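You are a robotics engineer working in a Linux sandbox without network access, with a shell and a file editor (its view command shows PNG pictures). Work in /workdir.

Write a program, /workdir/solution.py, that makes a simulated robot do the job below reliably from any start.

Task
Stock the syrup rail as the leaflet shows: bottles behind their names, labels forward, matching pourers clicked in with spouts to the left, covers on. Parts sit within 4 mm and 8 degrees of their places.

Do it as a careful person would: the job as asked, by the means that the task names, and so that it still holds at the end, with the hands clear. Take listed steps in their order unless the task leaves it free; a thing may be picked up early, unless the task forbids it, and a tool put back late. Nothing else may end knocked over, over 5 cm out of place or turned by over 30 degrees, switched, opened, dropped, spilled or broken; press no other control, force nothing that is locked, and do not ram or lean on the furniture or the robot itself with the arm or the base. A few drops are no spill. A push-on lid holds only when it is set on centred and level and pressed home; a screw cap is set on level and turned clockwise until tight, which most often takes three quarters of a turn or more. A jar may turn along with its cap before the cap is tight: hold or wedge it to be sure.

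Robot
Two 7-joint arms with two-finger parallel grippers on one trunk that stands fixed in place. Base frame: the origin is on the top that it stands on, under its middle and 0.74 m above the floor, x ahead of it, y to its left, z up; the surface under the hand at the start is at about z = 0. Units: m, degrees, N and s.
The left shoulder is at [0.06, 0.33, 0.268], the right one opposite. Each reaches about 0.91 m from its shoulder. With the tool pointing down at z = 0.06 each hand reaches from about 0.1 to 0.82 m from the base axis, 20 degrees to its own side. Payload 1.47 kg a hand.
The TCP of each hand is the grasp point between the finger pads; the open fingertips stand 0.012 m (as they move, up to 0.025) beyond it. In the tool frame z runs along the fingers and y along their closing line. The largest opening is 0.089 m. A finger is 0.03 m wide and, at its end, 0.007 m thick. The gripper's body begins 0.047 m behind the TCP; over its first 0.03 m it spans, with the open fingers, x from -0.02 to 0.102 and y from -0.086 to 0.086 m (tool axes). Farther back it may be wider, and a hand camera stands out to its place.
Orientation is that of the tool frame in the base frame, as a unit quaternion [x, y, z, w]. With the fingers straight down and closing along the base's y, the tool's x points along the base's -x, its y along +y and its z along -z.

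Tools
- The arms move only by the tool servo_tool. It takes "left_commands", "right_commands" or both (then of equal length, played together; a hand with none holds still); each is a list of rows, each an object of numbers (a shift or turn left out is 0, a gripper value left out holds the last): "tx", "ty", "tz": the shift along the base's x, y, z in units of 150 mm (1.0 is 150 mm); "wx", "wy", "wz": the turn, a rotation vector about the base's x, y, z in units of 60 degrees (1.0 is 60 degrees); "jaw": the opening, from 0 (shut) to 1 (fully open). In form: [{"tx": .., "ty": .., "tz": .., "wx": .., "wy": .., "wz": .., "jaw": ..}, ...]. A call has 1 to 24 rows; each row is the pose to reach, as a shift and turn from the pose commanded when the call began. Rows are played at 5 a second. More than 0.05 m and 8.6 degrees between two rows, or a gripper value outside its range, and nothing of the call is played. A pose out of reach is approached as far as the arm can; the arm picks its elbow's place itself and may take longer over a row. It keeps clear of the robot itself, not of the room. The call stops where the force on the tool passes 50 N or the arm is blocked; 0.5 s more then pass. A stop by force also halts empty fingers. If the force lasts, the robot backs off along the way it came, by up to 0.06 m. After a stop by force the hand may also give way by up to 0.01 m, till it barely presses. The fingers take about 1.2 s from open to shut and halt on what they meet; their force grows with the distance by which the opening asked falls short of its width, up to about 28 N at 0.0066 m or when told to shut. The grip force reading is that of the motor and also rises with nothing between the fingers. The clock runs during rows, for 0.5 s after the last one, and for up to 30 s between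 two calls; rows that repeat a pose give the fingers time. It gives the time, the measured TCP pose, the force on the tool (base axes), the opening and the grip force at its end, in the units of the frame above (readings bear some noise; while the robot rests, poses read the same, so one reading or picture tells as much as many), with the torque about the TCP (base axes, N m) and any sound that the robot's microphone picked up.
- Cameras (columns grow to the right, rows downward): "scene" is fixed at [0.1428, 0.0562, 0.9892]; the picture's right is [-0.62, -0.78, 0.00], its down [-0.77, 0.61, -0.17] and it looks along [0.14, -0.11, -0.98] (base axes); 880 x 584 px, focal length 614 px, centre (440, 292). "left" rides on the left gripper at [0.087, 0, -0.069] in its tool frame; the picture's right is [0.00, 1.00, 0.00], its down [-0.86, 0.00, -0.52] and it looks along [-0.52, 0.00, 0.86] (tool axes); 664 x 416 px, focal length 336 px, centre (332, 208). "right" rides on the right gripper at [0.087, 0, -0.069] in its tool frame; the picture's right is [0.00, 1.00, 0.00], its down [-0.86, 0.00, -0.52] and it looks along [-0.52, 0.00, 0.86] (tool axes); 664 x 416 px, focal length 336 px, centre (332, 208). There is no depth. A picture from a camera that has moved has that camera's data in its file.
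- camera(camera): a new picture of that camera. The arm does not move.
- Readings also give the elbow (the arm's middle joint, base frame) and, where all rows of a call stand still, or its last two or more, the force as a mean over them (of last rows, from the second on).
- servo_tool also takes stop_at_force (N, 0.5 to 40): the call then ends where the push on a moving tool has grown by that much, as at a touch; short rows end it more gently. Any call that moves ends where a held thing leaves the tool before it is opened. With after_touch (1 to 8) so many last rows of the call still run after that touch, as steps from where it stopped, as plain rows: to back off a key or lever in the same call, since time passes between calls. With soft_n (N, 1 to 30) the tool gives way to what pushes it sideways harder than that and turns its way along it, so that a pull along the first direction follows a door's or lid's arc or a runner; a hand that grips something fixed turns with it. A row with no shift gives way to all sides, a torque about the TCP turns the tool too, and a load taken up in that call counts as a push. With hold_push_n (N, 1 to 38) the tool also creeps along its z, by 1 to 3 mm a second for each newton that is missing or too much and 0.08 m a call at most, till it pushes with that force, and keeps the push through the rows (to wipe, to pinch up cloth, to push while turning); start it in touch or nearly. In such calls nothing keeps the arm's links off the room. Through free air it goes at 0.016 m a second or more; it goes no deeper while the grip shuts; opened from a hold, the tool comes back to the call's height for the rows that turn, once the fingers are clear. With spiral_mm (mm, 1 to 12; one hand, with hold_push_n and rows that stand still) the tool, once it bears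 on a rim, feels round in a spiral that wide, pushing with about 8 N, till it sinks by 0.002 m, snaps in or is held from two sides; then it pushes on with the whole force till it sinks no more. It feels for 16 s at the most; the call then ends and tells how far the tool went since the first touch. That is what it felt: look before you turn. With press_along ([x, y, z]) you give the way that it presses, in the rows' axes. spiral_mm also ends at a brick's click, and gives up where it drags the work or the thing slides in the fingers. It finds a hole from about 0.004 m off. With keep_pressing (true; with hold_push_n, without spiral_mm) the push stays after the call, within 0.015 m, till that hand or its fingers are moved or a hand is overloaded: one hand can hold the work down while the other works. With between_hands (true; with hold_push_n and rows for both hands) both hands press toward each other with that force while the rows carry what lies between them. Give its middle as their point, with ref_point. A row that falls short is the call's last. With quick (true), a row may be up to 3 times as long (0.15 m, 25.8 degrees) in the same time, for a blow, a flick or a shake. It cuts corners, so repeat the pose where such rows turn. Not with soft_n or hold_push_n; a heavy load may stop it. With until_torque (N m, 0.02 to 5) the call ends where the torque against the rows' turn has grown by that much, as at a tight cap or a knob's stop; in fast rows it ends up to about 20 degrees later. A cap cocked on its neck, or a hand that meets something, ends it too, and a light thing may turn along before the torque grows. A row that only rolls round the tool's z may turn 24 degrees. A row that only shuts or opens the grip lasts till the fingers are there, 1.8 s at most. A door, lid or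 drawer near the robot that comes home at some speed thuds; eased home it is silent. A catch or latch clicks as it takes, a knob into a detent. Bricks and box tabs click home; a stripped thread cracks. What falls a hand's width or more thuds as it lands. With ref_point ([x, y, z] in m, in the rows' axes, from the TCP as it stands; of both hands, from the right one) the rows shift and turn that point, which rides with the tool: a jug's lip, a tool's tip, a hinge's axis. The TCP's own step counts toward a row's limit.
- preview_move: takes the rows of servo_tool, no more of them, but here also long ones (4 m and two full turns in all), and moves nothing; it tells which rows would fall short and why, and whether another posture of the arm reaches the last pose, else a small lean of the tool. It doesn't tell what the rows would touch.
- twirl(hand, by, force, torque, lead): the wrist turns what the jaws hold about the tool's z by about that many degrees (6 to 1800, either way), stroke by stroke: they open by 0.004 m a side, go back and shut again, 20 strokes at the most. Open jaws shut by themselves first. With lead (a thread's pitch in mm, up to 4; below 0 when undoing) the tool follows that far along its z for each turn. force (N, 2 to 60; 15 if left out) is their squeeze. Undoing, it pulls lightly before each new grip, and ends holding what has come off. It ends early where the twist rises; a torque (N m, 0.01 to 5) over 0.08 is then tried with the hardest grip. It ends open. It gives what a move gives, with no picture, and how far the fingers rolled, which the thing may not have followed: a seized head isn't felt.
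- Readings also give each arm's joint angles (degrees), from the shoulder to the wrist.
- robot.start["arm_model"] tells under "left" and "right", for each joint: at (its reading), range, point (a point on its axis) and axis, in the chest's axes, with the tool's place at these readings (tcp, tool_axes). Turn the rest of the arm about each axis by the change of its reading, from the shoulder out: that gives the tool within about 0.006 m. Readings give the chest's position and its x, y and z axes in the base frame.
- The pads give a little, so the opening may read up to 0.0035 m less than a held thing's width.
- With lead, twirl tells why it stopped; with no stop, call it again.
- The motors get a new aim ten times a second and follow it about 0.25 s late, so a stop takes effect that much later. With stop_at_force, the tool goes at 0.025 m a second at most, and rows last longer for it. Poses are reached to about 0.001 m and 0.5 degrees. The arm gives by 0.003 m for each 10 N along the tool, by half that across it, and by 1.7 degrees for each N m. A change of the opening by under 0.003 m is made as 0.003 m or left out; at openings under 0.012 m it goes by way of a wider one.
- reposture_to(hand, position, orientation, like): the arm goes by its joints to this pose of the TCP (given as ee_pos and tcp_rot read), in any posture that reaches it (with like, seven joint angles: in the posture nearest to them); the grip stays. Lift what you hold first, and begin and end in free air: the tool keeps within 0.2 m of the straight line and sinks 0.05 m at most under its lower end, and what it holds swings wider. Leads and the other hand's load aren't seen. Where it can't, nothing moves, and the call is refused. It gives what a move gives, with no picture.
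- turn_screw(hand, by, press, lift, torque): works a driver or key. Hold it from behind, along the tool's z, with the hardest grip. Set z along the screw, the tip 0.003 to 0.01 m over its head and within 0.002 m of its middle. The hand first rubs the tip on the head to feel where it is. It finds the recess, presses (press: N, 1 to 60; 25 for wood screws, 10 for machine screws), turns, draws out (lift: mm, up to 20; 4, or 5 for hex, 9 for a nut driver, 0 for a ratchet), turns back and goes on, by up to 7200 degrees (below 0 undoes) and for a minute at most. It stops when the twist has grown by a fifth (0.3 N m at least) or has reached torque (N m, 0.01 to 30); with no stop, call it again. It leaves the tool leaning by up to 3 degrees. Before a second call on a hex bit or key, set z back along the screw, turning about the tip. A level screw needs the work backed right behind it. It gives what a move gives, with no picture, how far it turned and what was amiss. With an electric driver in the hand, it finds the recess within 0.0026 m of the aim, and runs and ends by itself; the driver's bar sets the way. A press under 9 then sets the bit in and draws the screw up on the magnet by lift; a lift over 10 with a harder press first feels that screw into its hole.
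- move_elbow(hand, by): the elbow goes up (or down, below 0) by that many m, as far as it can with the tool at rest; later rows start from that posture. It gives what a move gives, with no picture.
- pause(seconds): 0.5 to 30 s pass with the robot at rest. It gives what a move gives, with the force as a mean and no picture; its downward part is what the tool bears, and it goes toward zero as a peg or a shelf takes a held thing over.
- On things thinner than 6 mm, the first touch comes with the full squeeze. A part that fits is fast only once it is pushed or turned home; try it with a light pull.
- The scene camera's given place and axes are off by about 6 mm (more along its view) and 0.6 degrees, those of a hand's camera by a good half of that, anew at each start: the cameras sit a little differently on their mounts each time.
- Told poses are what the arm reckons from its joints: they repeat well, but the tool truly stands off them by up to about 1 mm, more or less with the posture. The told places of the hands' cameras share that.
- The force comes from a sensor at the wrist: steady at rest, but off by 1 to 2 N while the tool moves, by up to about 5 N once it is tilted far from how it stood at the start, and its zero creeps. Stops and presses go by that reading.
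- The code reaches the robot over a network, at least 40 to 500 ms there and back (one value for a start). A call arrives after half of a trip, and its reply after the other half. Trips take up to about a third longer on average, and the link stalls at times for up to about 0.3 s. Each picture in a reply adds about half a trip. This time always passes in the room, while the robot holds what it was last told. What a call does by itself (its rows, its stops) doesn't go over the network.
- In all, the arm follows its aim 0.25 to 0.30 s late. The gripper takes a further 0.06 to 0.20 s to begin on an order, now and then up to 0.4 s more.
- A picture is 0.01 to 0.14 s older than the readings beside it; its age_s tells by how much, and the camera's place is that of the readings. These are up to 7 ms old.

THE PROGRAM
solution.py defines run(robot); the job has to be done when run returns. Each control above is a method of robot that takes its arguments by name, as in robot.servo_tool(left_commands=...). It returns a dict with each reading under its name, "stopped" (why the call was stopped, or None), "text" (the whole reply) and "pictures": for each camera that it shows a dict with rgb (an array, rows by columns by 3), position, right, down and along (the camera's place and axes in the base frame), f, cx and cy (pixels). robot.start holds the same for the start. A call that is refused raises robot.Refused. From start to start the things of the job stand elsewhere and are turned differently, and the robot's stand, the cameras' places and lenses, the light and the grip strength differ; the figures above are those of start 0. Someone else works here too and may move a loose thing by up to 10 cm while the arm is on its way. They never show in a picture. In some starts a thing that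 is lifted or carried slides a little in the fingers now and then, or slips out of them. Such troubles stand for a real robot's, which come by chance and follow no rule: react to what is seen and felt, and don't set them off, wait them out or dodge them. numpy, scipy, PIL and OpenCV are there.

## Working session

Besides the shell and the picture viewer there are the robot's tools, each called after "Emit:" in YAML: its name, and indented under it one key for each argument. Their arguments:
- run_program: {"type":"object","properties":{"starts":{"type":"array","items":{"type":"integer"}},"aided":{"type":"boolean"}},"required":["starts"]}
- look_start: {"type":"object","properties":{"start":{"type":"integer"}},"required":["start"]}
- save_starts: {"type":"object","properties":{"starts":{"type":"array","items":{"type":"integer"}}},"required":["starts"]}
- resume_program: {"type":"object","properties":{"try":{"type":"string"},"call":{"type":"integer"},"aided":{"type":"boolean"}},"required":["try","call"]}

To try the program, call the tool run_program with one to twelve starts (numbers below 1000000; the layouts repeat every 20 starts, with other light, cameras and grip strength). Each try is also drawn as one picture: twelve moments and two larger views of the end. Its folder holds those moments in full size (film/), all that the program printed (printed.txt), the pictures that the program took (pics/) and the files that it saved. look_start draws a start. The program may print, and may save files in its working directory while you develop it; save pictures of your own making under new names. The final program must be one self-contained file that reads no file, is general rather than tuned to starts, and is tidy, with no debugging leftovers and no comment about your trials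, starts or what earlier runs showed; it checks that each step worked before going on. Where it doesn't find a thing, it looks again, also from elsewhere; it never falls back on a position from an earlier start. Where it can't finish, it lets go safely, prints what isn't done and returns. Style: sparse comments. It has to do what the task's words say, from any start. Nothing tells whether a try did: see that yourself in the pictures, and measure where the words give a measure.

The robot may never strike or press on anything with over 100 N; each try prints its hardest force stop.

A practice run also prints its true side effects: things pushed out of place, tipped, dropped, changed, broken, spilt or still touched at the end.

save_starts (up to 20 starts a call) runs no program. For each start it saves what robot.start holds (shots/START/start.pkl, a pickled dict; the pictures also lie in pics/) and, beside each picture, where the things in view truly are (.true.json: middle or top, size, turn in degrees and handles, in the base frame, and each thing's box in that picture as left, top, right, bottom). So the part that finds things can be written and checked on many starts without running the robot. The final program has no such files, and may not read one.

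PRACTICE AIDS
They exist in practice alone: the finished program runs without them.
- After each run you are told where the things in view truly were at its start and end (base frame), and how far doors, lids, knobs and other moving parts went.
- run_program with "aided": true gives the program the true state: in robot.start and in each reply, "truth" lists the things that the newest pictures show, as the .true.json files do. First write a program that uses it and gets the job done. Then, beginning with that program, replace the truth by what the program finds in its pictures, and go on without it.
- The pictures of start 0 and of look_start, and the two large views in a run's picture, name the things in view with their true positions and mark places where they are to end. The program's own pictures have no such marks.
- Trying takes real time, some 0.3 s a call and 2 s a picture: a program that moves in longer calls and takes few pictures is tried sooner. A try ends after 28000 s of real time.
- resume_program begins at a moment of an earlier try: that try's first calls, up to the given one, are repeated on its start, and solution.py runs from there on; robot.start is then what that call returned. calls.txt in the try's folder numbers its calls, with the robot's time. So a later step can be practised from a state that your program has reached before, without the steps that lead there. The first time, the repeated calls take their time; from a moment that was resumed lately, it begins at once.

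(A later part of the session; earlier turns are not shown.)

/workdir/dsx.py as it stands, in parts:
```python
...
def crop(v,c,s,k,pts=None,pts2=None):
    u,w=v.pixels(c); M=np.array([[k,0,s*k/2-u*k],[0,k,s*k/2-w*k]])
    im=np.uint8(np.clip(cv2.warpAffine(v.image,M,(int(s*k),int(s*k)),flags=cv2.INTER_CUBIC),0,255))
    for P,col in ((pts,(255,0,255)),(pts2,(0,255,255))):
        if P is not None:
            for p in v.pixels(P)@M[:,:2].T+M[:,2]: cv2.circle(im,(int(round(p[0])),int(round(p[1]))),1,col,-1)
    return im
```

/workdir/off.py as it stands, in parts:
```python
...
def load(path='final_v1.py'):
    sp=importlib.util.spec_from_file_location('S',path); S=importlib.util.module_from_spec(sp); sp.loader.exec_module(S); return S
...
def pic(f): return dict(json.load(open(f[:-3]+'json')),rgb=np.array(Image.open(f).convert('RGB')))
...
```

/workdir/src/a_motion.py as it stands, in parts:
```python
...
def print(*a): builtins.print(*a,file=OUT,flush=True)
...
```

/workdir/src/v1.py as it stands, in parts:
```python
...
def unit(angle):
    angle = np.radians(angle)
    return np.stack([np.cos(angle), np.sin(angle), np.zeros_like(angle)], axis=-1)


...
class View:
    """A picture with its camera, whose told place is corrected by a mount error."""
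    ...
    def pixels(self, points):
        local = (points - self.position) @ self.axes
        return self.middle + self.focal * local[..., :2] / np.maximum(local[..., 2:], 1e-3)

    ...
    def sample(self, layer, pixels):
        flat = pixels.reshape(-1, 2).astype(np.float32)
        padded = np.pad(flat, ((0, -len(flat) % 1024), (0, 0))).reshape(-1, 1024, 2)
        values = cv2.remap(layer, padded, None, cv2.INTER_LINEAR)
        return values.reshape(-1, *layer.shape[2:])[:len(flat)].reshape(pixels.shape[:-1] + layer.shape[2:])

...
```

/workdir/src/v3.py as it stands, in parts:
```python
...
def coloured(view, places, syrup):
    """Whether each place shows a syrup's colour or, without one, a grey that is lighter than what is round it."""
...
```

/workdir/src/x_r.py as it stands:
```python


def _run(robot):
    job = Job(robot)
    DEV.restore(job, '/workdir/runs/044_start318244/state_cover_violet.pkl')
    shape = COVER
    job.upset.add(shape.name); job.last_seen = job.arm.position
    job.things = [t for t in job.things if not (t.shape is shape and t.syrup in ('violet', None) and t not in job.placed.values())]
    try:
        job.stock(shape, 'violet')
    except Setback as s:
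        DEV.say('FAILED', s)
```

```bash
cd /workdir && cat src/v3.py; cat src_bak5/m1.py; cat src/dev.py
```

```text
# A shape that has fallen over. profile: (radius, height) corners of its turned outline; hub: the height on it
# where it is gripped; girth: its thickness there; tilts: the angles from upright at which it comes to rest;
# slack: a tilt from which it rights itself; skews: the angles from its axis at which the hand can grip it;
# crest: how far above the hub the pads take it end-on.
Fallen = namedtuple('Fallen', 'profile hub girth tilts slack skews crest least_fit')
SKEWS = [0, -15, 15, -30, 30, -45, 45, 75, 90, 105]
FALLEN = {
    'bottle': Fallen(profile=[(0.0244, 0.003), (0.0244, 0.082), (0.017, 0.098), (0.0118, 0.108), (0.0122, 0.136)],
                     hub=0.058, girth=0.05, tilts=[90], slack=5, skews=SKEWS[:3], crest=0, least_fit=0.24),
    'pourer': Fallen(profile=[(0.0075, 0), (0.0085, 0.003), (0.0085, 0.0188), (0.0174, 0.0188), (0.0174, 0.0208),
                              (0.0132, 0.0208), (0.0132, 0.0299), (0.003, 0.0299), (0.003, 0.0515)],
                     hub=0.02, girth=0.034, tilts=[60, 98, 116], slack=0, skews=SKEWS, crest=0.014, least_fit=0.33),
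    'cover': Fallen(profile=[(0.017, 0), (0.0158, 0.0495), (0.011, 0.054)],
                    hub=0.027, girth=0.034, tilts=[91], slack=10, skews=SKEWS[:5] + SKEWS[7:], crest=0, least_fit=0.42)}
Lie = namedtuple('Lie', 'fit hub azimuth tilt')


def slanted(azimuth, tilt):
    return unit(float(azimuth)) * np.sin(np.radians(tilt)) + UP * np.cos(np.radians(tilt))


def contour(fallen, sight, axis, spacing):
    """Points, from the hub, and tangents of a turned shape's contour as seen from a direction."""
    sight = sight / np.linalg.norm(sight)
    across = np.cross(axis, sight)
    sine = np.linalg.norm(across)
    across /= sine
    facing = np.cross(across, axis)
    corners = np.array(fallen.profile) - [0, fallen.hub]
    curves = []
    for radius, height in corners:
        angles = np.linspace(0, 2 * np.pi, int(6.3 * radius / spacing), endpoint=False)[:, None]
        curves.append((height * axis + radius * (np.cos(angles) * facing + np.sin(angles) * across),
                       np.cos(angles) * across - np.sin(angles) * facing))
    for side, (low, high) in product((-1, 1), zip(corners, corners[1:])):
        if high[1] - low[1] > spacing:
            ends = (height * axis + side * radius * across for radius, height in (low, high))
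            curves.append(segment(*ends, int((high[1] - low[1]) / spacing)))
    points, tangents = joined(curves)

    discs = np.linspace(corners[:-1], corners[1:], 30).reshape(-1, 2)
    chords = np.sqrt(np.maximum((discs[:, 0] - 0.0005) ** 2 - (points @ across)[:, None] ** 2, 0))
    offsets = (points @ np.cross(sight, across))[:, None] - discs[:, 1] * sine
    shown = ~np.any(abs(offsets) < chords * max(abs(axis @ sight), 0.05) - 0.0003, axis=1)
    return points[shown], tangents[shown]


def best_lie(views, fallen, hubs, azimuths, tilts, rough=False):
    """Of some hubs, azimuths and tilts, those at which a fallen shape's contour fits best."""
    lies = []
    for azimuth, tilt in product(azimuths, tilts):
        fits = 0
        for view in views:
            points, tangents = contour(fallen, view.position - hubs.mean(axis=0), slanted(azimuth, tilt),
                                       fallen.girth / (8 if rough else 20))
            fits = fits + view.agreement(hubs[:, None] + points, tangents, soft=rough).mean(axis=-1) / len(views)
        lies.append(Lie(float(fits.max()), hubs[np.argmax(fits)], azimuth, tilt))
    return max(lies, key=lambda lie: lie.fit)


def refine_lie(views, fallen, lie):
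    hubs = np.vstack([grid(lie.hub + depth * UP, 0.002, 0.0007) for depth in (0, -0.002, 0.002)[:2 * len(views) - 1]])
    return best_lie(views, fallen, hubs, lie.azimuth + np.arange(-8, 9, 4), [lie.tilt])


def snap_lie(views, fallen, lie, window):
    axis = slanted(lie.azimuth, lie.tilt)
    contours = {view: contour(fallen, view.position - lie.hub, axis, fallen.girth / 20) for view in views}

    def curves(view, value):
        turn = Rotation.from_rotvec(np.cross(axis, slanted(*(lie[2:] + 3000 * value[3:]))))
        return value[:3] + turn.apply(contours[view][0]), turn.apply(contours[view][1])

    value = snap(views, curves, [*lie.hub, 0, 0], [window], prior=10.0)
    return Lie(lie.fit, value[:3], *(lie[2:] + 3000 * value[3:]))


def closeness(view, points, tangents):
    """The share of a curve that has a like edge right on it."""
    pixels, _, weight = view.edges(points, tangents, 3)
    misses = np.linalg.norm(pixels - view.pixels(points), axis=1)
    return float(np.mean(weight * ramp(view.agreement(points, tangents), 0, 0.4) / (1 + misses ** 4)))


def settle_lie(views, fallen, lie):
    """A lie brought onto the edges that some views show, with the share of its contour that is right on them."""
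    for window in (4, 3, 2):
        lie = snap_lie(views, fallen, lie, window)
    curves = [contour(fallen, view.position - lie.hub, slanted(*lie[2:]), fallen.girth / 20) for view in views]
    return lie._replace(fit=np.mean([closeness(view, lie.hub + points, tangents)
                                     for view, (points, tangents) in zip(views, curves)]))


def locate_fallen(views, fallen, near):
    """How a fallen shape lies near a guess, from close views."""
    hubs = np.vstack([grid(near + depth * UP, 0.016, 0.002) for depth in np.arange(-0.009, 0.02, 0.006)])
    lies = [best_lie(views, fallen, hubs, start + np.arange(0, 90, 10), [tilt], rough=True)
            for start, tilt in product(range(0, 360, 90), fallen.tilts)]
    lie = max((settle_lie(views, fallen, refine_lie(views, fallen, lie)) for lie in lies), key=lambda lie: lie.fit)
    lie = max(lie, settle_lie(views, fallen, lie._replace(azimuth=lie.azimuth + 180)), key=lambda lie: lie.fit)
    return lie._replace(tilt=next((tilt for tilt in fallen.tilts if abs(tilt - lie.tilt) < 9), lie.tilt))


def coloured(view, places, syrup):
    """Whether each place shows a syrup's colour or, without one, a grey that is lighter than what is round it."""
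    if syrup:
        return tinted(view, [(0.007, 0)], places, syrup) > 0.55
    inside, around = (view.sample(view.image, view.pixels(places[:, None] + radius * unit(np.arange(0.0, 360, 30))))
                      for radius in (0.009, 0.036))
    colour, ground = np.median(inside, axis=1), np.percentile(around.min(axis=2), 25, axis=1)
    return colour.min(axis=1) > np.maximum(0.68 * colour.max(axis=1), 1.1 * ground)


def hidden(point, eye, posts):
    line = np.linspace(point, eye, 60)[:, None]
    return bool(np.any((apart(line, posts) < posts[:, 2]) & (line[..., 2] < posts[:, 3])))


def search_fallen(view, fallen, middle, posts, syrup=None):
    """The likeliest ways that a fallen shape lies round a middle."""
    lies = []
    for tile in grid(np.r_[middle[:2], (BOARD_TOP + fallen.girth) / 2], 0.3, 0.06, 0.42):
        hubs = grid(tile, 0.03, 0.003)
        hubs = hubs[view.shows(hubs, 15)]
        if len(hubs):
            hubs = hubs[coloured(view, hubs, syrup)]
        if len(hubs):
            lies.append(best_lie([view], fallen, hubs, np.arange(0, 360 if syrup else 180, 15), fallen.tilts, True))
    lies = [lie for lie in lies if not hidden(lie.hub + 0.01 * UP, view.position, posts)]
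    return [refine_lie([view], fallen, lie) for lie in sorted(lies, key=lambda lie: -lie.fit)[:6]]


SHOULDER = np.array([0.06, 0.33, 0.268])
FULL_OPENING, OPENING = 0.0888, 0.046
PAD = 0.012
TWIST_LIMIT, WRIST_REACH = 152, 0.618
TRAVEL, HOVER, MARGIN = 0.27, 0.15, 0.012
HOME, HOME_JOINTS = np.array([0.3, 0.05, 0.39, -50, 0, 0]), [45, -20, 3, 108, 0, 90, 0]
LEANS, LEAST_LEAN, MOST_LEAN = np.arange(0, 45, 2), -30, 65

# A pose is x, y, z of the middle of the pads, the heading of the camera's side of the hand,
# the fingers' lean toward that side, and their sway across it.
# The camera, and spheres (x, y, z, radius) round the open hand, in tool axes from the middle of the pads:
CAMERA = (0.087, 0, -0.081)
HAND = np.array([(0, 0, -0.105, 0.042), (0, 0, -0.15, 0.047), (0, 0, -0.2, 0.055), (0, 0, -0.26, 0.075),
                 (-0.045, 0, -0.125, 0.03), (*CAMERA, 0.023), (0.06, 0, -0.115, 0.025)]
                + [(x, side * (OPENING / 2 + y), z, radius) for side in (-1, 1) for x, y, z, radius in
                   [(0, 0.023, -0.072, 0.02), (0, 0.015, -0.04, 0.018), (-0.009, 0.006, -0.017, 0.009),
                    (0.009, 0.006, -0.017, 0.009), (-0.009, 0.003, 0.006, 0.007), (0.009, 0.003, 0.006, 0.007)]])
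# Posts (x, y, radius, top) round the robot's own shoulders and camera mast.
TRUNK = [(0.06, 0.33, 0.08, 0.4), (0.06, -0.33, 0.08, 0.4), (0.02, 0.0, 0.055, 1.0)]


class Setback(Exception):
    """A step did not go as expected."""


def tool_axes(poses):
    return Rotation.from_euler('ZYX', poses[..., 3:] * [1, -1, 1] + [0, 0, 180], degrees=True).as_matrix()


def outward(position):
    return bearing(position[:2] - SHOULDER[:2])


def shifted(pose, by, turn=0.0):
    return pose + np.r_[by, turn, 0, 0]


def at_height(pose, height):
    return np.r_[pose[:2], height, pose[3:]]


def posed(position, heading, leans=LEANS):
    """The pose with the first of these leans that the wrist reaches, or None."""
    twist = wrap(heading - outward(position))
    poses = np.array([[*position, outward(position) + twist, lean, 0] for lean in leans])
    fingers = tool_axes(poses)[:, :, 2]
    arm = position - (0.247 + PAD) * fingers - SHOULDER
    along = (arm * fingers).sum(axis=1)
    across = np.linalg.norm(np.cross(arm, fingers), axis=1) - 0.076
    reached = poses[np.hypot(along, across) <= WRIST_REACH]
    return reached[0] if len(reached) and abs(twist) <= TWIST_LIMIT else None


def raised(pose, height=TRAVEL):
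    """A pose brought up to a height, or as near to it as leaning further allows."""
    heading = outward(pose) + np.clip(pose[3] - outward(pose), 1 - TWIST_LIMIT, TWIST_LIMIT - 1)
    higher = (posed(np.r_[pose[:2], z], heading, LEANS[LEANS > min(pose[4], LEANS[-1]) - 1.5])
              for z in np.arange(height, pose[2] + 0.002, -0.01))
    return next((stop for stop in higher if stop is not None), pose)


def hand_centres(poses, opening):
    spread = np.sign(HAND[:, 1:2]) * [0, (opening - OPENING) / 2, 0]
    return poses[:, None, :3] + (HAND[:, :3] + spread) @ tool_axes(poses).transpose(0, 2, 1)


def clearance(poses, posts, opening=OPENING):
    """The open hand's least distance from upright posts over some poses."""
    centres = hand_centres(poses, opening)[:, :, None]
    aside = np.linalg.norm(centres[..., :2] - posts[:, :2], axis=-1) - posts[:, 2]
    above = centres[..., 2] - posts[:, 3]
    gaps = np.hypot(np.maximum(aside, 0), np.maximum(above, 0)) + np.minimum(np.maximum(aside, above), 0)
    return float((gaps - HAND[:, 3:]).min())


def route(start, goal, corners, radius, posts):
    """A short, clear way between posts for a round thing, by two of the corners at most; None if there is none."""
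    points = np.vstack([start, goal, corners])[:, :2]
    offsets, spans = (posts[:, :2] - points[:, None])[:, None], (points - points[:, None])[:, :, None]
    lengths = np.linalg.norm(spans, axis=-1)
    shares = np.clip((offsets * spans).sum(axis=-1) / (lengths ** 2 + 1e-12), 0, 1)
    gaps = np.linalg.norm(offsets - shares[..., None] * spans, axis=-1) - posts[:, 2] - radius
    blocked = (gaps < np.minimum(gaps[0, 0] - 0.001, 0.6 * MARGIN)).any(axis=-1)
    tight = np.maximum(1.5 * MARGIN - gaps.min(axis=-1), 0)
    costs = (lengths[..., 0] + 0.02 + 8 * tight) * (lengths[..., 0] > 0) + 10 * blocked
    totals = costs[0][:, None] + costs + costs[1]
    best = np.unravel_index(np.argmin(totals), totals.shape)
    return [points[i] for i in dict.fromkeys(best) if i > 1] + [points[1]] if totals.min() < 10 else None


def row(shift, turn):
    return dict(zip(('tx', 'ty', 'tz', 'wx', 'wy', 'wz'), map(float, [*shift / 0.15, *turn / 60])))


def park_right_arm(robot):
    """Fold the right arm up over its shoulder, out of the left one's way."""
    start, goal = np.array(robot.start['right_ee_pos']), np.array([0.52, -0.27, 0.38])
    turn = outward(start * [1, -1, 1]) - outward(goal * [1, -1, 1])
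    robot.servo_tool(right_commands=[dict(row(share * (goal - start), share * turn * UP), jaw=0.25)
                                     for share in np.linspace(0.1, 1, 12)])
    robot.move_elbow(hand='right', by=0.25)

    joints, model = [95, 4, -87, 50, 0, 45, 0], robot.start['arm_model']['right']
    position, axes = np.array(model['tcp']), Rotation.from_matrix(np.transpose(model['tool_axes']))
    for angle, at, point, axis in reversed(list(zip(joints, model['at'], model['point'], model['axis']))):
        swing = Rotation.from_rotvec(np.array(axis) * (angle - at), degrees=True)
        position, axes = point + swing.apply(position - point), swing * axes
    reply = robot.reposture_to(hand='right', position=(position + SHOULDER[2] * UP).tolist(),
                               orientation=axes.as_quat().tolist(), like=joints)
    if reply['right_ee_pos'][2] < 0.7:
        raise Setback('the right arm did not get out of the way')


class Arm:
    """The left arm; pose is what it was last told, position where the pads are."""

    def __init__(self, robot):
        self.robot = robot
        self.read(robot.start, resync=True)

    def read(self, reply, resync=False):
        axes = Rotation.from_quat(reply['left_tcp_rot'])
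        self.position = reply['left_ee_pos'] + axes.apply(PAD * UP)
        self.width, self.push = reply['left_grip_width'], reply['left_force'][2]
        self.joints = reply['left_joint angles']
        if resync or reply['stopped'] or 'out of reach' in reply['text']:
            heading, pitch, roll = axes.as_euler('ZYX', degrees=True)
            near = outward(self.position) + self.joints[4] + self.joints[6]
            self.pose = np.r_[self.position, near + wrap(heading - near), -pitch, wrap(roll - 180)]
        return reply

    def rows(self, poses):
        poses = np.vstack([self.pose, poses])
        axes = tool_axes(poses)
        tcps = poses[:, :3] - PAD * axes[:, :, 2]
        turns = Rotation.from_matrix(axes @ axes[0].T).as_rotvec(degrees=True)
        for before, turn in zip(turns, turns[1:]):
            if np.linalg.norm(turn - before) > 180:
                turn *= 1 - 360 / np.linalg.norm(turn)
        return [row(tcp - tcps[0], turn) for tcp, turn in zip(tcps[1:], turns[1:])]

    def reaches(self, stops):
        stops = [self.pose] + stops
        poses = [np.linspace(a, b, 24 // (len(stops) - 1) + 1)[1:] for a, b in zip(stops, stops[1:])]
        return 'every row is in reach' in self.robot.preview_move(left_commands=self.rows(np.vstack(poses)))['text']

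    def play(self, poses, **options):
        reply = self.robot.servo_tool(left_commands=self.rows(poses), **options)
        self.pose = poses[-1]
        return self.read(reply)

    def move(self, pose, step=0.04):
        change = pose - self.pose
        count = int(np.ceil(max(np.linalg.norm(change[:3]) / step, abs(change[3:]).sum() / 8) - 0.02))
        if not count:
            return
        shares = np.r_[0.4, 1:count, count - 0.4, count] / count if count > 2 else np.arange(1, count + 1) / count
        for poses in np.array_split(self.pose + shares[:, None] * change, len(shares) // 23 + 1):
            reply = self.play(poses)
            short = np.linalg.norm(self.position - poses[-1, :3]) > 0.004 or abs(self.pose - poses[-1]).max() > 3
            if reply['stopped'] or short:
                self.read(reply, resync=True)
                raise Setback(reply['stopped'] or 'the arm fell short')

    def withdraw(self):
        """Rise, and go home by the joints if the forearm has rolled over."""
        with suppress(Setback):
            self.move(raised(self.pose, TRAVEL + 0.03), step=0.02)
        if abs(self.joints[4]) > 25 and self.position[2] > TRAVEL:
            axes = Rotation.from_matrix(tool_axes(HOME))
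            self.read(self.robot.reposture_to(hand='left', position=(HOME[:3] - axes.apply(PAD * UP)).tolist(),
                                              orientation=axes.as_quat().tolist(), like=HOME_JOINTS), resync=True)

    def lower(self, height, force, step=0.01):
        """Go down to a height; tells whether a touch ended that early."""
        count = int(np.clip(np.ceil((self.pose[2] - height) / step), 1, 24))
        poses = np.linspace(self.pose, at_height(self.pose, height), count + 1)[1:]
        return bool(self.play(poses, stop_at_force=force)['stopped'])

    def jaws(self, opening):
        self.read(self.robot.servo_tool(left_commands=[{'jaw': opening / FULL_OPENING}]))

    def weigh(self):
        self.read(self.robot.pause(seconds=0.5))
        return self.push

    def press(self, limit):
        """Push straight down, harder and harder; tells whether something clicked."""
        start, unloaded, clicked = self.position, self.push, False
        for _ in range(40):
            reply = self.play(shifted(self.pose, np.r_[(start - self.position)[:2], -0.002])[None])
            clicked = any(sound in str(reply.get('heard')) for sound in ('snap', 'click'))
            if clicked or reply['stopped'] or self.push - unloaded > limit or start[2] - self.position[2] > 0.01:
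                break
        DEV.say('    press', _, round(self.push - unloaded, 1), (self.position - start) * 1e3, reply.get('heard'))  #DEV
        self.play(np.linspace(self.pose, np.r_[start[:2], self.position[2], self.pose[3:]], 3)[1:])
        return clicked


import pickle, traceback, time as _time
np.set_printoptions(suppress=True, precision=3, linewidth=220)
PN = dict(honey='yellow', grenadine='red', mint='green', violet='purple')


class Dev:
    def __init__(s):
        s.out = open('log.txt', 'w'); s.log = []; s.truth = []; s.time = 0; s.bias = np.zeros(3); s.all = {}; s.job = None; s.calls = 0; s.helper = None; s.elb = {}
    def say(s, *a):
        print(*a, file=s.out, flush=True)
    def mirror(s, helper):
        if helper: s.kept = s.bias, s.all; s.all = {}
        else: s.bias, s.all = s.kept
        s.helper = helper; s.say('== HELPER' if helper else '== LEFT AGAIN', s.time, 'call', s.calls)
    def echo(s, tag, v):
        s.say(tag, np.array(v)[:, [0, 1, 3]].ravel() if len(v) else v); return v
    def step(s, job, shape, syrup):
        s.say('==', shape.name, syrup, s.time, 'call', s.calls)
        T = lambda t: (t.shape.name, t.syrup, t.foot)
        pickle.dump(dict(mount=job.mount, rail=(*job.rail.middle[:2], job.rail.turn), slots=job.slots, block=job.block, bias=s.bias, things=[T(t) for t in job.things if t not in job.placed.values()],
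                         placed={k: T(t) for k, t in job.placed.items()}), open(f'state_{shape.name}_{syrup}.pkl', 'wb'))
    def restore(s, job, path):
        D = pickle.load(open(path, 'rb')); S = dict(bottle=BOTTLE, pourer=POURER, cover=COVER)
        job.mount, job.rail, job.slots, s.bias = D['mount'], Rail(*D['rail']), D['slots'], D['bias']
        job.things = [Thing(S[a], b, c) for a, b, c in D['things']]
        job.placed = {k: Thing(S[a], b, c) for k, (a, b, c) in D['placed'].items()}
        job.things += list(job.placed.values())
        job.last_seen, job.block = job.rail.middle, D.get('block', []); job.walls = [(*job.rail.at(0, -10.44)[:2], 10, 1)]
    def wrap(s, robot):
        s.robot = robot
        class P:
            start = robot.start; Refused = robot.Refused
            def __getattr__(p, n):
                def call(**k):
                    r = getattr(robot, n)(**k); s.calls += 1
                    s.time = r.get('time', s.time)
                    if n == 'camera':
                        s.truth = r.get('truth', [])
                        if s.helper: s.truth = [dict(t, centre=list(MIRROR * t['centre'])) for t in s.truth]
                        J = s.helper or s.job
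                        for t in s.truth: s.all[t['name']] = t
                        s.log.append(dict(tag='', what=None, side=k['camera'], pic={a: b for a, b in r['pictures'][k['camera']].items() if a != 'rgb'}, truth=s.truth, pos=J and J.arm.position, pose=J and J.arm.pose))
                    else:
                        extra = [l[:200] for l in r['text'].split('\n') if not l.startswith(('left', 'right', 'chest', 'time')) and l.strip()]
                        extra = [l for l in extra if 'as much as' not in l and 'every row' not in l and 'force on the tool ch' not in l and 'snap' not in l and not l.startswith(('head ', 'stops so far', 'hardest press'))]
                        if extra and n != 'preview_move': s.say('      !', s.calls, n, extra)
                        if 'left_joint angles' in r and abs(r['left_joint angles'][6]) > 168: s.say('      j7', r['left_joint angles'])
                        for h, f in (('left', 1), ('right', MIRROR)):
                            if f'{h}_elbow' in r and r[f'{h}_ee_pos'][2] < .6:
                                w = f * (r[f'{h}_ee_pos'] - Rotation.from_quat(r[f'{h}_tcp_rot']).apply([0, 0, .247])); e = f * np.array(r[f'{h}_elbow']) - SHOULDER
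                                side = e @ unit(outward(w) + 90)
                                e += SHOULDER; s.elb.setdefault(h, []).append([*e, apart(w, SHOULDER)])
                                if (e[1] > .5 and e[2] < .42) if h == 'left' else s.helper and not .08 < e[1] < .345: s.say('      elbow', h, s.calls, e, 'wrist', round(apart(w, SHOULDER), 2), np.round(r[f'{h}_joint angles']))
                    return r
                return call
        return P()
    def shot(s, thing=None):
        s.job.robot.camera(camera='scene')
        if thing:
            name = {'bottle': f'small {thing.syrup} bottle', 'pourer': f'{PN.get(thing.syrup)} pourer', 'cover': 'dust cover'}[thing.shape.name]
            s.say('    SHOT', s.calls, [(t['centre'], t['yaw'], t['tilt']) for t in s.truth if t['name'] == name])
    def true(s, thing, foot=None):
        name = {'bottle': f'small {thing.syrup} bottle', 'pourer': f'{PN.get(thing.syrup)} pourer', 'cover': 'dust cover'}[thing.shape.name]
        foot = thing.foot if foot is None else foot
        L = [(np.array([*t['centre'][:2], t['foot_top_z'][0]]) + s.bias, t) for t in s.truth if t['name'] == name]
        return min(L, key=lambda e: np.linalg.norm(e[0] - foot)) if L else (None, None)
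    def calibrated(s, job, views):
        t = s.all.get('syrup rail')
        if t: s.bias = np.r_[job.rail.middle[:2] - t['centre'][:2], 0]
        s.say('calib', job.mount[:3] * 1e3, np.degrees(job.mount[3:]), 'bias', s.bias * 1e3, 'turn', round(job.rail.turn, 2), [round(job.rail.fit(v), 2) for v in views], s.time)
    def survey(s, found, job):
        s.log[-1]['tag'] = s.log[-1]['tag'] or 'survey'
        o = []
        for fit, thing in found:
            f, t = s.true(thing)
            o.append(f'{thing.syrup or ""} {fit:.2f}' + (f' e{apart(f, thing.foot) * 1e3:.0f}' if t else f' {thing.foot[:2]}'))
        s.say('  survey', o)
    def located(s, tag, thing, foot, fit, job):
        s.log[-1].update(tag=tag, shape=thing.shape.name, syrup=thing.syrup, foot=foot, fit=fit)
        f, t = s.true(thing, foot)
        s.say(f'    {tag:8s} #{len(s.log)} c{s.calls} h{job.arm.pose[3]:.0f} l{job.arm.pose[4]:.0f} fit {fit:.2f}', foot * 1e3, *(('err', np.round((foot - f) * 1e3, 1), 'tilt', t['tilt']) if t else ()))
    def lie(s, shape, syrup, lie, views):
        if not lie: return s.say('    lie: views', len(views))
        name = {'bottle': f'small {syrup} bottle', 'pourer': f'{PN.get(syrup)} pourer', 'cover': 'dust cover'}[shape.name]
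        for e in s.log[-2:]: e.update(tag='lie', shape=shape.name, syrup=syrup, foot=lie.hub, lie=tuple(lie))
        L = [t for t in s.truth if t['name'] == name]; t = L and min(L, key=lambda t: apart(t['centre'], lie.hub))
        mid = lie.hub + slanted(lie.azimuth, lie.tilt) * (dict(pourer=.035, cover=.027, bottle=.068)[shape.name] - FALLEN[shape.name].hub)
        s.say(f'    lie #{len(s.log)} c{s.calls} fit {lie.fit:.2f}', lie.hub, 'az', round(wrap(lie.azimuth)), 'tilt', lie.tilt, *(('true', t['tilt'], 'err', (mid - s.bias - t['centre']) * 1e3) if t else ()))
    def inhand(s, job, foot):
        f, t = s.true(job.held, foot); a = job.arm; A = np.array([unit(a.pose[3]), unit(a.pose[3] + 90), UP]); e = a.position - job.held.shape.pinch * UP
        s.say('    slide est', A @ (foot - e) * 1e3, *(('true', A @ (f - e) * 1e3, 'tilt', t['tilt']) if t else ()))
    def angle(s, kind, thing, by):
        f, t = s.true(thing)
        s.say(f'    {kind} by {by:.1f}', *(('true', round(wrap(-90 - t['yaw']), 1), 'err', round(wrap(by + 90 + t['yaw']), 1)) if t else ()))
        return by
    def final(s):
        s.job.robot.camera(camera='scene'); T = s.truth
        s.job.robot.camera(camera='left')
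        T = T + [t for t in s.truth if all(np.linalg.norm(np.array(t['centre']) - u['centre']) > .003 for u in T)]
        r = s.all.get('syrup rail')
        for h, e in s.elb.items(): s.say('ELBOW', h, np.min(e, axis=0), np.max(e, axis=0))
        if not r: return
        s.say('FINAL rail', r['centre'], r['yaw'], 'time', s.time, 'calls', s.calls)
        for t in T:
            if 'bottle' in t['name'] or t['name'].endswith('pourer') or 'cover' in t['name']:
                d = (np.array(t['centre']) - r['centre']) * 1e3
                s.say('FINAL', t['name'], round(d[0]), round(d[1]), t['foot_top_z'], 'yaw', round(wrap(t['yaw'] + 90)), 'tilt', t['tilt'])


DEV = Dev()
_run, _init = run, Job.__init__
def _init2(self, robot):
    _init(self, robot); DEV.job = self if type(self) is Job else DEV.job
Job.__init__ = _init2
def run(robot):
    try:
        _run(DEV.wrap(robot))
        DEV.final()
    except BaseException:
        DEV.say(traceback.format_exc()); raise
    finally:
        pickle.dump(dict(log=DEV.log, mount={'left': DEV.job.mount}, bias={'left': DEV.bias}), open('log.pkl', 'wb'))
```

```bash
cd /workdir && ls runs | tail -30 | tr '\n' ' '; echo; ls runs/053_start2002 | head -30 | tr '\n' ' '; echo; grep -n "lie #\|SETBACK\|HELPER\|LEFT AG" runs/053_start2002/log.txt | cut -c1-170 | head -50; cat src/x_cfall.py; cat src/x_help.py
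```

```text
043_start1013 043_start1014 043_start1015 043_start1016 043_start1017 043_start1018 043_start1019 043_start318244 043_start52340 043_start70001 043_start904562 044_start318244 045_start318244 046_start318244 047_start318244 048_start318244 049_start318244 050_start0 050_start2 051_start318244 052_start2000 052_start2001 052_start2002 052_start2004 052_start2007 052_start2013 053_start2000 053_start2001 053_start2002 053_start2007 
calls.txt film film.png log.pkl log.txt pics printed.txt solution.py state_bottle_grenadine.pkl state_bottle_honey.pkl state_bottle_mint.pkl state_bottle_violet.pkl state_cover_grenadine.pkl state_cover_honey.pkl state_cover_mint.pkl state_cover_violet.pkl state_pourer_grenadine.pkl state_pourer_honey.pkl state_pourer_mint.pkl state_pourer_violet.pkl 
186:== HELPER 606.5 call 410
190:    lie #86 c437 fit 0.67 [0.408 0.325 0.029] az -171 tilt 116 true 116 err [0.597 0.192 0.357]
194:== LEFT AGAIN 690.0 call 456
198:    lie #89 c472 fit 0.66 [ 0.23  -0.024  0.03 ] az 79 tilt 116 true 116 err [-0.072 -1.055  1.146]
204:    lie #92 c503 fit 0.59 [ 0.209 -0.067  0.029] az -83 tilt 60 true 60 err [0.175 0.13  0.735]
253:== HELPER 955.0 call 616
256:    lie #115 c641 fit 0.87 [0.272 0.301 0.039] az 0 tilt 0 true 0 err [-0.307 -0.481 -0.056]
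260:== LEFT AGAIN 1024.9 call 660
263:    lie #118 c676 fit 0.91 [ 0.231 -0.023  0.039] az 0 tilt 0 true 0 err [ 0.04  -0.902 -0.138]
288:    lie #129 c726 fit 0.81 [ 0.26  -0.38   0.038] az 0 tilt 0 true 0 err [ 0.647 -0.184 -0.797]
307:    lie #137 c768 fit 0.34 [0.208 0.311 0.036] az -1 tilt 91 true 0 err [-142.333  309.044 -149.627]
308:    lie #139 c776 fit 0.34 [0.209 0.318 0.035] az 0 tilt 91 true 0 err [-141.911  316.277 -151.432]
312:    lie #143 c791 fit 0.78 [ 0.323 -0.381  0.038] az 0 tilt 0 true 0 err [ 0.579  0.286 -0.649]
321:== HELPER 1279.2 call 817
332:    lie #157 c856 fit 0.51 [0.295 0.476 0.018] az 58 tilt 91 true 91 err [ 0.162 -0.577  0.89 ]
338:SETBACK the cover was not found width 0.0465 [  0.38   0.24   0.39 -90.     0.     0.  ]
342:    lie #164 c881 fit 0.51 [0.295 0.477 0.018] az 58 tilt 91 true 91 err [ 0.021 -0.461  0.959]
347:    lie #167 c894 fit 0.11 [ 0.278 -0.026  0.039] az 172 tilt 91 true 0 err [ -72.204  -25.401 -147.154]
351:    lie #170 c909 fit 0.29 [ 0.449 -0.014  0.012] az 89 tilt 91 true 0 err [  98.619  -12.82  -174.322]
356:    lie #174 c927 fit 0.29 [0.107 0.035 0.015] az 3 tilt 91 true 0 err [-243.013   35.945 -170.904]
359:SETBACK the cover was not found width 0.0465 [  0.38   0.24   0.39 -90.     0.     0.  ]
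360:== LEFT AGAIN 1535.2 call 934
378:SETBACK the cover was not found width 0.046 [   0.26   -0.06    0.39 -170.      0.      0.  ]
384:    lie #192 c998 fit 0.34 [ 0.115 -0.258  0.009] az -4 tilt 75.02009802853546 true 0 err [-236.197 -119.649 -177.029]
387:    lie #195 c1012 fit 0.11 [ 0.435 -0.062  0.013] az -180 tilt 104.31465734967432 true 0 err [  83.156    7.72  -172.855]
391:    lie #199 c1032 fit 0.24 [0.11  0.047 0.015] az 180 tilt 76.32310869812355 true 0 err [-240.507   45.1   -170.623]
392:    lie #201 c1041 fit 0.28 [0.079 0.137 0.032] az 179 tilt 91 true 0 err [-271.722  134.415 -153.71 ]
399:    lie #205 c1057 fit 0.32 [ 0.111 -0.037  0.009] az 176 tilt 100.45059777515164 true 0 err [-239.832  -39.128 -176.937]
402:    lie #208 c1068 fit 0.31 [0.167 0.13  0.028] az -91 tilt 91 true 0 err [-183.372  127.809 -158.019]
403:SETBACK the cover was not found width 0.046 [  0.301   0.051   0.39  -49.798  -0.048   0.104]
404:== HELPER 1840.3 call 1074
415:    lie #220 c1113 fit 0.49 [0.295 0.476 0.019] az 58 tilt 91 true 91 err [ 0.311 -0.438  1.585]
420:SETBACK the cover was not found width 0.0465 [  0.38   0.24   0.39 -90.     0.     0.  ]
424:    lie #227 c1138 fit 0.49 [0.295 0.477 0.018] az 59 tilt 91 true 91 err [-0.001  0.074  0.752]
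428:    lie #230 c1151 fit 0.07 [ 0.278 -0.032  0.039] az 158 tilt 91 true 0 err [ -72.443  -30.91  -146.951]
438:    lie #236 c1178 fit 0.29 [0.112 0.036 0.02 ] az 1 tilt 91 true 0 err [-238.216   36.889 -166.395]
441:SETBACK the cover was not found width 0.0465 [  0.38   0.24   0.39 -90.     0.     0.  ]
442:== LEFT AGAIN 2081.5 call 1185
450:    lie #245 c1218 fit 0.18 [ 0.411 -0.067  0.045] az 0 tilt 91 true 0 err [  59.584    2.771 -141.007]
454:    lie #249 c1238 fit 0.31 [0.111 0.046 0.022] az -179 tilt 91 true 0 err [-239.311   43.446 -164.221]
461:    lie #253 c1254 fit 0.34 [ 0.108 -0.038  0.008] az -178 tilt 77.36307664394461 true 0 err [-242.654  -39.973 -178.008]
464:    lie #256 c1265 fit 0.42 [0.164 0.133 0.032] az 89 tilt 81.19192960870605 true 0 err [-186.722  131.262 -154.028]
465:SETBACK the cover was not found width 0.046 [  0.3     0.05    0.391 -49.902  -0.048   0.104]
473:    lie #264 c1297 fit 0.18 [ 0.411 -0.061  0.039] az 0 tilt 91 true 0 err [  58.763    9.008 -147.206]
477:    lie #268 c1315 fit 0.35 [0.438 0.145 0.038] az 180 tilt 91 true 0 err [  86.774  142.703 -148.091]
478:    lie #270 c1325 fit 0.22 [ 0.111 -0.083  0.001] az -2 tilt 91 true 0 err [-241.022  -13.161 -184.56 ]
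479:    lie #272 c1337 fit 0.33 [0.115 0.047 0.017] az -180 tilt 103.20464795426545 true 0 err [-235.998   44.419 -169.212]
488:    lie #277 c1354 fit 0.44 [0.164 0.133 0.032] az 88 tilt 77.88744989319818 true 0 err [-186.687  130.516 -153.628]
489:SETBACK the cover was not found width 0.046 [  0.3     0.049   0.389 -49.798  -0.      0.   ]
490:== HELPER 2435.2 call 1360


def drop(job, shape, syrup, spot, height, tilt, rng):
    thing = job.find(shape, syrup)
    job.target = thing
    job.observe(thing, job.arm.pose[3]); job.observe(thing, outward(thing.foot))
    job.grip(thing, outward(thing.foot))
    job.held, job.origin = thing, job.arm.pose
    job.arm.move(shifted(job.arm.pose, 0.025 * UP), step=0.0125)
    pose = np.r_[spot[:2], height + shape.pinch, outward(spot) + rng.uniform(-60, 60), job.arm.pose[4], 0]
    for stop in job.way(pose, margin=0.05): job.arm.move(stop)
    job.arm.move(pose + [0, 0, 0, 0, tilt, 0])
    job.arm.jaws(OPENING); job.arm.jaws(0)
    DEV.say('DROPPED', shape.name, round(height, 2), round(tilt), 'call', DEV.calls)
    raise Setback('test drop')


def _run(robot):
    job = Job(robot)
    rng = np.random.default_rng(int(robot.start['pictures']['left']['rgb'].sum()))
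    job.prepare()
    for shape, syrup in product((BOTTLE, POURER), SYRUPS):
        job.stock(shape, syrup)
    shape = COVER
    for syrup in SYRUPS:
        DEV.step(job, shape, syrup)
        job.doubted, job.origin = [], None
        try:
            drop(job, shape, syrup, job.rail.at(rng.uniform(-.14, -.12), rng.uniform(-.12, .12)), rng.uniform(0.08, 0.22), rng.choice([10, 25]), rng)
        except (Setback, robot.Refused) as s:
            DEV.say('  ', s); job.recover(); DEV.shot(Thing(shape, syrup, 0))
        try:
            job.stock(shape, syrup)
        except Setback as s:
            DEV.say('FAILED', s)
            break
    job.travel(posed(np.array([0.36, 0.3, 0.33]), -60))


def drop(job, shape, syrup, spot, height, tilt, rng):
    thing = job.find(shape, syrup)
    job.target = thing
    job.observe(thing, job.arm.pose[3]); job.observe(thing, outward(thing.foot))
    for _ in range(300):
        at = spot(); pose = posed(np.r_[at[:2], height + shape.pinch], outward(at) + rng.uniform(-40, 40), [tilt])
        if pose is not None and raised(pose, .29)[2] > .285 and clearance(np.linspace(pose, raised(pose, .29), 8), job.posts(thing)) > .022: break
    else: raise Setback('no drop pose')
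    job.grip(thing, outward(thing.foot))
    job.held, job.origin = thing, job.arm.pose
    job.arm.move(shifted(job.arm.pose, 0.025 * UP), step=0.0125)
    job.arm.move(raised(job.arm.pose, 0.29)); job.arm.move(raised(pose, 0.29), step=0.025); job.arm.move(pose, step=0.025)
    job.arm.jaws(OPENING); job.held = None; job.arm.move(raised(pose, 0.29)); job.arm.jaws(0); job.held = thing
    DEV.say('DROPPED', shape.name, at, round(height, 2), round(tilt), 'call', DEV.calls)
    raise Setback('test drop')


def _run(robot):
    job = Job(robot)
    rng = np.random.default_rng(int(robot.start['pictures']['left']['rgb'].sum()))
    job.prepare()
    for shape, syrup in product((BOTTLE, POURER, COVER), SYRUPS):
        test = (shape.name, syrup) in (('pourer', 'violet'), ('cover', 'grenadine'), ('cover', 'violet'))
        try:
            if test:
                job.doubted, job.origin = [], None
                if syrup == 'violet':
                    spot = lambda: job.rail.at(rng.uniform(-.18, .06), rng.uniform(-.33, -.24))
                    try:
                        drop(job, shape, syrup, spot, rng.uniform(0.035, 0.05), 40, rng)
                    except (Setback, robot.Refused) as s:
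                        DEV.say('  ', s); job.recover(); DEV.shot(Thing(shape, syrup, 0))
                job.fetch(shape, syrup)
            job.stock(shape, syrup)
        except Setback as s:
            DEV.say('FAILED', s)
            break
    job.travel(ASIDE)
```

```bash
cd /workdir && ls *.py; cat off.py | head -60; cat sheet.py; cat mkres.py; cat ed.py
```

```text
base0.py
build.py
cal0.py
ds.py
dsx.py
e.py
ed.py
final_v1.py
fits.py
fl.py
fl2.py
lib0.py
m1.py
mkres.py
mv.py
off.py
plan.py
sheet.py
sl.py
slips.py
solution.py
t.py
t2.py
vis0.py
import glob,json,numpy as np
from PIL import Image
import importlib.util
def load(path='final_v1.py'):
    sp=importlib.util.spec_from_file_location('S',path); S=importlib.util.module_from_spec(sp); sp.loader.exec_module(S); return S
def pics(run,side='left'): return sorted(glob.glob(f'runs/{run}/pics/*_{side}.png'),key=lambda f:int(f.split('/')[-1].split('_')[0]))
def pic(f): return dict(json.load(open(f[:-3]+'json')),rgb=np.array(Image.open(f).convert('RGB')))
def calib(S,run):
    fs=pics(run); V=[S.View(pic(f),np.zeros(6)) for f in fs[1:5]]
    rail,fit=S.find_rail(V[0]); return S.calibrate(V,rail)
np.set_printoptions(suppress=True,precision=3,linewidth=200)
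import glob,json
from PIL import Image, ImageDraw
def pics(run): return sorted(glob.glob(f'runs/{run}/pics/*_left.png'),key=lambda f:int(f.split('/')[-1].split('_')[0]))
def z(f): return json.load(open(f[:-3]+'json'))['position'][2]
items=[('1015',i,f) for i,f in enumerate(pics('043_start1015')) if 88<=i<=96]
items+=[('52340',i,f) for i,f in enumerate(pics('043_start52340')) if i>=91 and (z(f)>.325 or z(f)<.15)]
items+=[('318244',i,f) for i,f in enumerate(pics('043_start318244')) if i>=86 and (z(f)>.325 or z(f)<.15)]
W,H,C=232,145,8
im=Image.new('RGB',(W*C,H*((len(items)+C-1)//C)))
for k,(r,i,f) in enumerate(items):
    t=Image.open(f).convert('RGB').resize((W,H)); ImageDraw.Draw(t).text((3,3),f'{r} {i}',fill=(255,255,0)); im.paste(t,(W*(k%C),H*(k//C)))
im.save('v/s.png'); print(len(items))
import sys
run,shape,syrup=sys.argv[1:4]
open('src/x_r.py','w').write(f'''

def _run(robot):
    job = Job(robot)
    DEV.restore(job, '/workdir/runs/{run}/state_{shape}_{syrup}.pkl')
    shape = {shape.upper()}
    job.upset.add(shape.name); job.last_seen = job.arm.position
    job.things = [t for t in job.things if not (t.shape is shape and t.syrup in ('{syrup}', None) and t not in job.placed.values())]
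    try:
        job.stock(shape, '{syrup}')
    except Setback as s:
        DEV.say('FAILED', s)
''')
def sub(path,*pairs):
    s=open(path).read()
    for a,b in zip(pairs[::2],pairs[1::2]):
        assert s.count(a)==1,(s.count(a),a)
        s=s.replace(a,b)
    open(path,'w').write(s)
def cut(path,a,b,new):
    s=open(path).read(); i=s.index(a); j=s.index(b,i+1)
    open(path,'w').write(s[:i]+new+s[j:])
```

```bash
cd /workdir && cat > t3.py <<'E'
import pickle,glob,os
from off import *
S=load()
rows=[];tiles=[]
for p in sorted(glob.glob('runs/*/log.pkl')):
    run=p.split('/')[1]
    try: D=pickle.load(open(p,'rb'))
    except Exception: continue
    L=D['log']
    if not any(e.get('tag')=='lie' and e.get('shape')=='cover' for e in L): continue
    files=sorted(glob.glob(f'runs/{run}/pics/*.png'),key=lambda f:int(f.split('/')[-1].split('_')[0]))
    P={}
    for f in files:
        try: j=json.load(open(f[:-3]+'json')); P.setdefault(tuple(np.round(j['position'],4)),[]).append(f)
        except Exception: pass
    for i,e in enumerate(L):
        if e.get('tag')=='lie' and e.get('shape')=='cover' and e.get('side','left') in('left','right'):
            fs=P.get(tuple(np.round(e['pic']['position'],4)))
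            if not fs: continue
            right=e.get('side')=='right'
            hub=np.array(e['foot']); 
            T=[t for t in e['truth'] if t['name']=='dust cover']
            if not e['truth']: continue
            err=min([np.linalg.norm(np.array(t['centre'])-hub) for t in T] or [1])
            if right: hub=hub*[1,-1,1]
            v=S.View(pic(fs[-1]),np.zeros(6) if right else D['mount']['left'])
            inside,around=(v.sample(v.image,v.pixels(hub+r*S.unit(np.arange(0.,360,30)))) for r in (.009,.036))
            c=np.median(inside,axis=0); g=np.percentile(around.min(axis=1),25); gm=np.median(around,axis=0)
            ok=bool(S.coloured(v,hub[None],None)[0])
            rows.append((run,i,err<.008,e['lie'][0],e['lie'][3],hub,c,g,gm,ok))
            if err<.008 and not ok:
                x,y=v.pixels(hub).astype(int); im=Image.open(fs[-1]).convert('RGB').crop((x-80,y-80,x+80,y+80)); tiles.append(im)
pickle.dump(rows,open('v/cov_rows.pkl','wb'))
print(len(rows),sum(r[2] for r in rows))
for r in rows:
    if (r[2] and not r[-1]) or (not r[2] and r[3]>.4): print(r[0],r[1],r[2],round(r[3],2),round(r[4]),r[5],r[6].round(),round(r[7]),r[8].round(),r[9])
C=8; im=Image.new('RGB',(160*C,160*((len(tiles)+C-1)//C)))
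for k,t in enumerate(tiles): im.paste(t,(160*(k%C),160*(k//C)))
im.save('v/s.png')
E
python3 t3.py | cut -c1-150 | tail -60
```

```text
1138 428
032_start254 118 False 0.45 91 [0.233 0.169 0.01 ] [40. 41. 46.] 42 [77. 64. 55.] False
032_start254 119 False 0.45 91 [0.233 0.169 0.01 ] [38. 39. 45.] 44 [131. 111.  88.] False
032_start254 140 False 0.41 91 [0.207 0.136 0.03 ] [90. 72. 53.] 46 [74. 67. 60.] False
032_start254 141 False 0.41 91 [0.207 0.136 0.03 ] [148. 121.  91.] 33 [40. 40. 44.] False
032_start255 143 False 0.41 91 [0.206 0.138 0.024] [129. 103.  73.] 47 [67. 57. 52.] False
032_start255 144 False 0.41 91 [0.206 0.138 0.024] [107.  85.  61.] 41 [70. 60. 51.] False
032_start255 153 False 0.41 91 [0.251 0.137 0.027] [176. 143. 105.] 54 [112.  93.  75.] False
032_start255 154 False 0.41 91 [0.251 0.137 0.027] [177. 146. 108.] 49 [74. 63. 55.] False
032_start256 97 True 0.26 91 [ 0.333 -0.371  0.034] [0. 0. 0.] 0 [0. 0. 0.] False
032_start256 119 True 0.26 91 [ 0.333 -0.371  0.035] [0. 0. 0.] 0 [0. 0. 0.] False
032_start256 124 True 0.28 91 [ 0.333 -0.371  0.035] [0. 0. 0.] 0 [0. 0. 0.] False
032_start256 140 False 0.41 91 [0.208 0.136 0.028] [70. 56. 37.] 42 [68. 61. 53.] False
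032_start256 141 False 0.41 91 [0.208 0.136 0.028] [119.  98.  71.] 27 [32. 33. 34.] False
044_start318244 286 False 0.4 91 [0.257 0.123 0.022] [167. 145. 110.] 34 [42. 44. 48.] False
044_start318244 287 False 0.4 91 [0.257 0.123 0.022] [152. 129.  96.] 38 [40. 41. 45.] False
053_start2000 160 True 0.79 0 [ 0.297 -0.385  0.026] [135. 131. 120.] 119 [185. 161. 139.] False
053_start2000 164 False 0.41 91 [0.221 0.215 0.008] [61. 60. 63.] 68 [189. 160. 125.] False
053_start2000 165 False 0.41 91 [0.221 0.215 0.008] [52. 51. 54.] 49 [116.  97.  77.] False
053_start2000 169 False 0.42 91 [ 0.162 -0.202  0.015] [241. 217. 187.] 152 [231. 204. 172.] True
053_start2000 170 False 0.42 91 [ 0.162 -0.202  0.015] [228. 203. 169.] 144 [221. 194. 159.] True
053_start2000 176 True 0.76 0 [ 0.298 -0.385  0.027] [130. 126. 116.] 113 [177. 154. 134.] False
053_start2000 184 True 0.78 0 [ 0.298 -0.385  0.028] [128. 122. 113.] 106 [169. 147. 128.] False
053_start2000 194 False 0.41 80 [ 0.157 -0.206  0.011] [217. 195. 166.] 140 [209. 184. 152.] True
053_start2000 195 False 0.41 80 [ 0.157 -0.206  0.011] [199. 176. 147.] 128 [194. 169. 137.] True
053_start2000 204 True 0.85 0 [ 0.297 -0.384  0.028] [145. 150. 145.] 144 [196. 180. 151.] False
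053_start2000 226 True 0.85 0 [ 0.297 -0.384  0.028] [146. 150. 147.] 144 [196. 180. 152.] False
053_start2000 251 True 0.78 0 [ 0.298 -0.384  0.026] [126. 124. 116.] 115 [173. 157. 134.] False
053_start2000 266 True 0.78 0 [ 0.298 -0.384  0.027] [132. 129. 121.] 118 [183. 160. 139.] False
053_start2000 298 True 0.85 0 [ 0.297 -0.384  0.028] [141. 147. 144.] 140 [191. 176. 148.] False
053_start2000 314 False 0.4 91 [0.211 0.209 0.003] [66. 69. 75.] 91 [187. 168. 132.] False
053_start2000 315 False 0.4 91 [0.211 0.209 0.003] [79. 81. 85.] 91 [218. 197. 157.] False
053_start2000 323 True 0.85 0 [ 0.297 -0.384  0.028] [135. 141. 137.] 131 [181. 167. 141.] False
053_start2000 346 True 0.69 0 [ 0.297 -0.385  0.026] [130. 128. 119.] 119 [184. 162. 138.] False
053_start2000 348 False 0.43 91 [0.221 0.216 0.009] [62. 61. 65.] 83 [192. 161. 122.] False
053_start2000 349 False 0.43 91 [0.221 0.216 0.009] [49. 48. 51.] 47 [127. 107.  84.] False
053_start2000 360 True 0.68 0 [ 0.297 -0.385  0.025] [131. 128. 120.] 119 [177. 159. 135.] False
053_start2000 366 False 0.4 91 [0.217 0.216 0.006] [53. 52. 55.] 70 [167. 141. 111.] False
053_start2000 367 False 0.4 91 [0.217 0.216 0.006] [59. 58. 62.] 59 [171. 141. 102.] False
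053_start2000 383 False 0.43 91 [0.21  0.203 0.003] [74. 76. 80.] 64 [129. 117.  97.] True
053_start2000 384 False 0.43 91 [0.21  0.203 0.003] [77. 80. 84.] 89 [219. 199. 161.] False
053_start2000 392 True 0.85 0 [ 0.297 -0.384  0.028] [136. 140. 137.] 133 [183. 168. 142.] False
053_start2000 420 True 0.85 0 [ 0.297 -0.384  0.028] [154. 159. 155.] 151 [205. 189. 160.] False
053_start2000 426 False 0.4 91 [0.16  0.01  0.012] [233. 214. 181.] 140 [218. 198. 161.] True
053_start2000 427 False 0.4 91 [0.16  0.01  0.012] [223. 204. 171.] 151 [210. 190. 154.] True
053_start2001 183 False 0.42 91 [0.236 0.346 0.013] [181. 151. 121.] 124 [185. 157. 127.] False
053_start2001 184 False 0.42 91 [0.236 0.346 0.013] [197. 169. 140.] 134 [197. 168. 138.] False
053_start2002 155 True 0.51 91 [ 0.295 -0.476  0.018] [113. 128. 143.] 111 [152. 142. 135.] False
053_start2002 162 True 0.51 91 [ 0.295 -0.477  0.018] [111. 126. 140.] 107 [145. 137. 130.] False
053_start2002 218 True 0.49 91 [ 0.295 -0.476  0.019] [108. 123. 136.] 106 [145. 136. 129.] False
053_start2002 225 True 0.49 91 [ 0.295 -0.477  0.018] [108. 122. 136.] 105 [143. 134. 128.] False
053_start2002 254 False 0.42 81 [0.164 0.133 0.032] [46. 48. 53.] 45 [150. 133. 109.] False
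053_start2002 255 False 0.42 81 [0.164 0.133 0.032] [54. 56. 62.] 65 [143. 125. 107.] False
053_start2002 275 False 0.44 78 [0.164 0.133 0.032] [47. 49. 55.] 45 [152. 136. 116.] False
053_start2002 276 False 0.44 78 [0.164 0.133 0.032] [56. 57. 64.] 69 [150. 131. 110.] False
053_start2002 287 True 0.5 91 [ 0.295 -0.477  0.018] [100. 113. 126.] 97 [134. 127. 118.] False
053_start2002 298 True 0.48 91 [ 0.295 -0.476  0.018] [ 94. 107. 119.] 90 [126. 118. 112.] False
```

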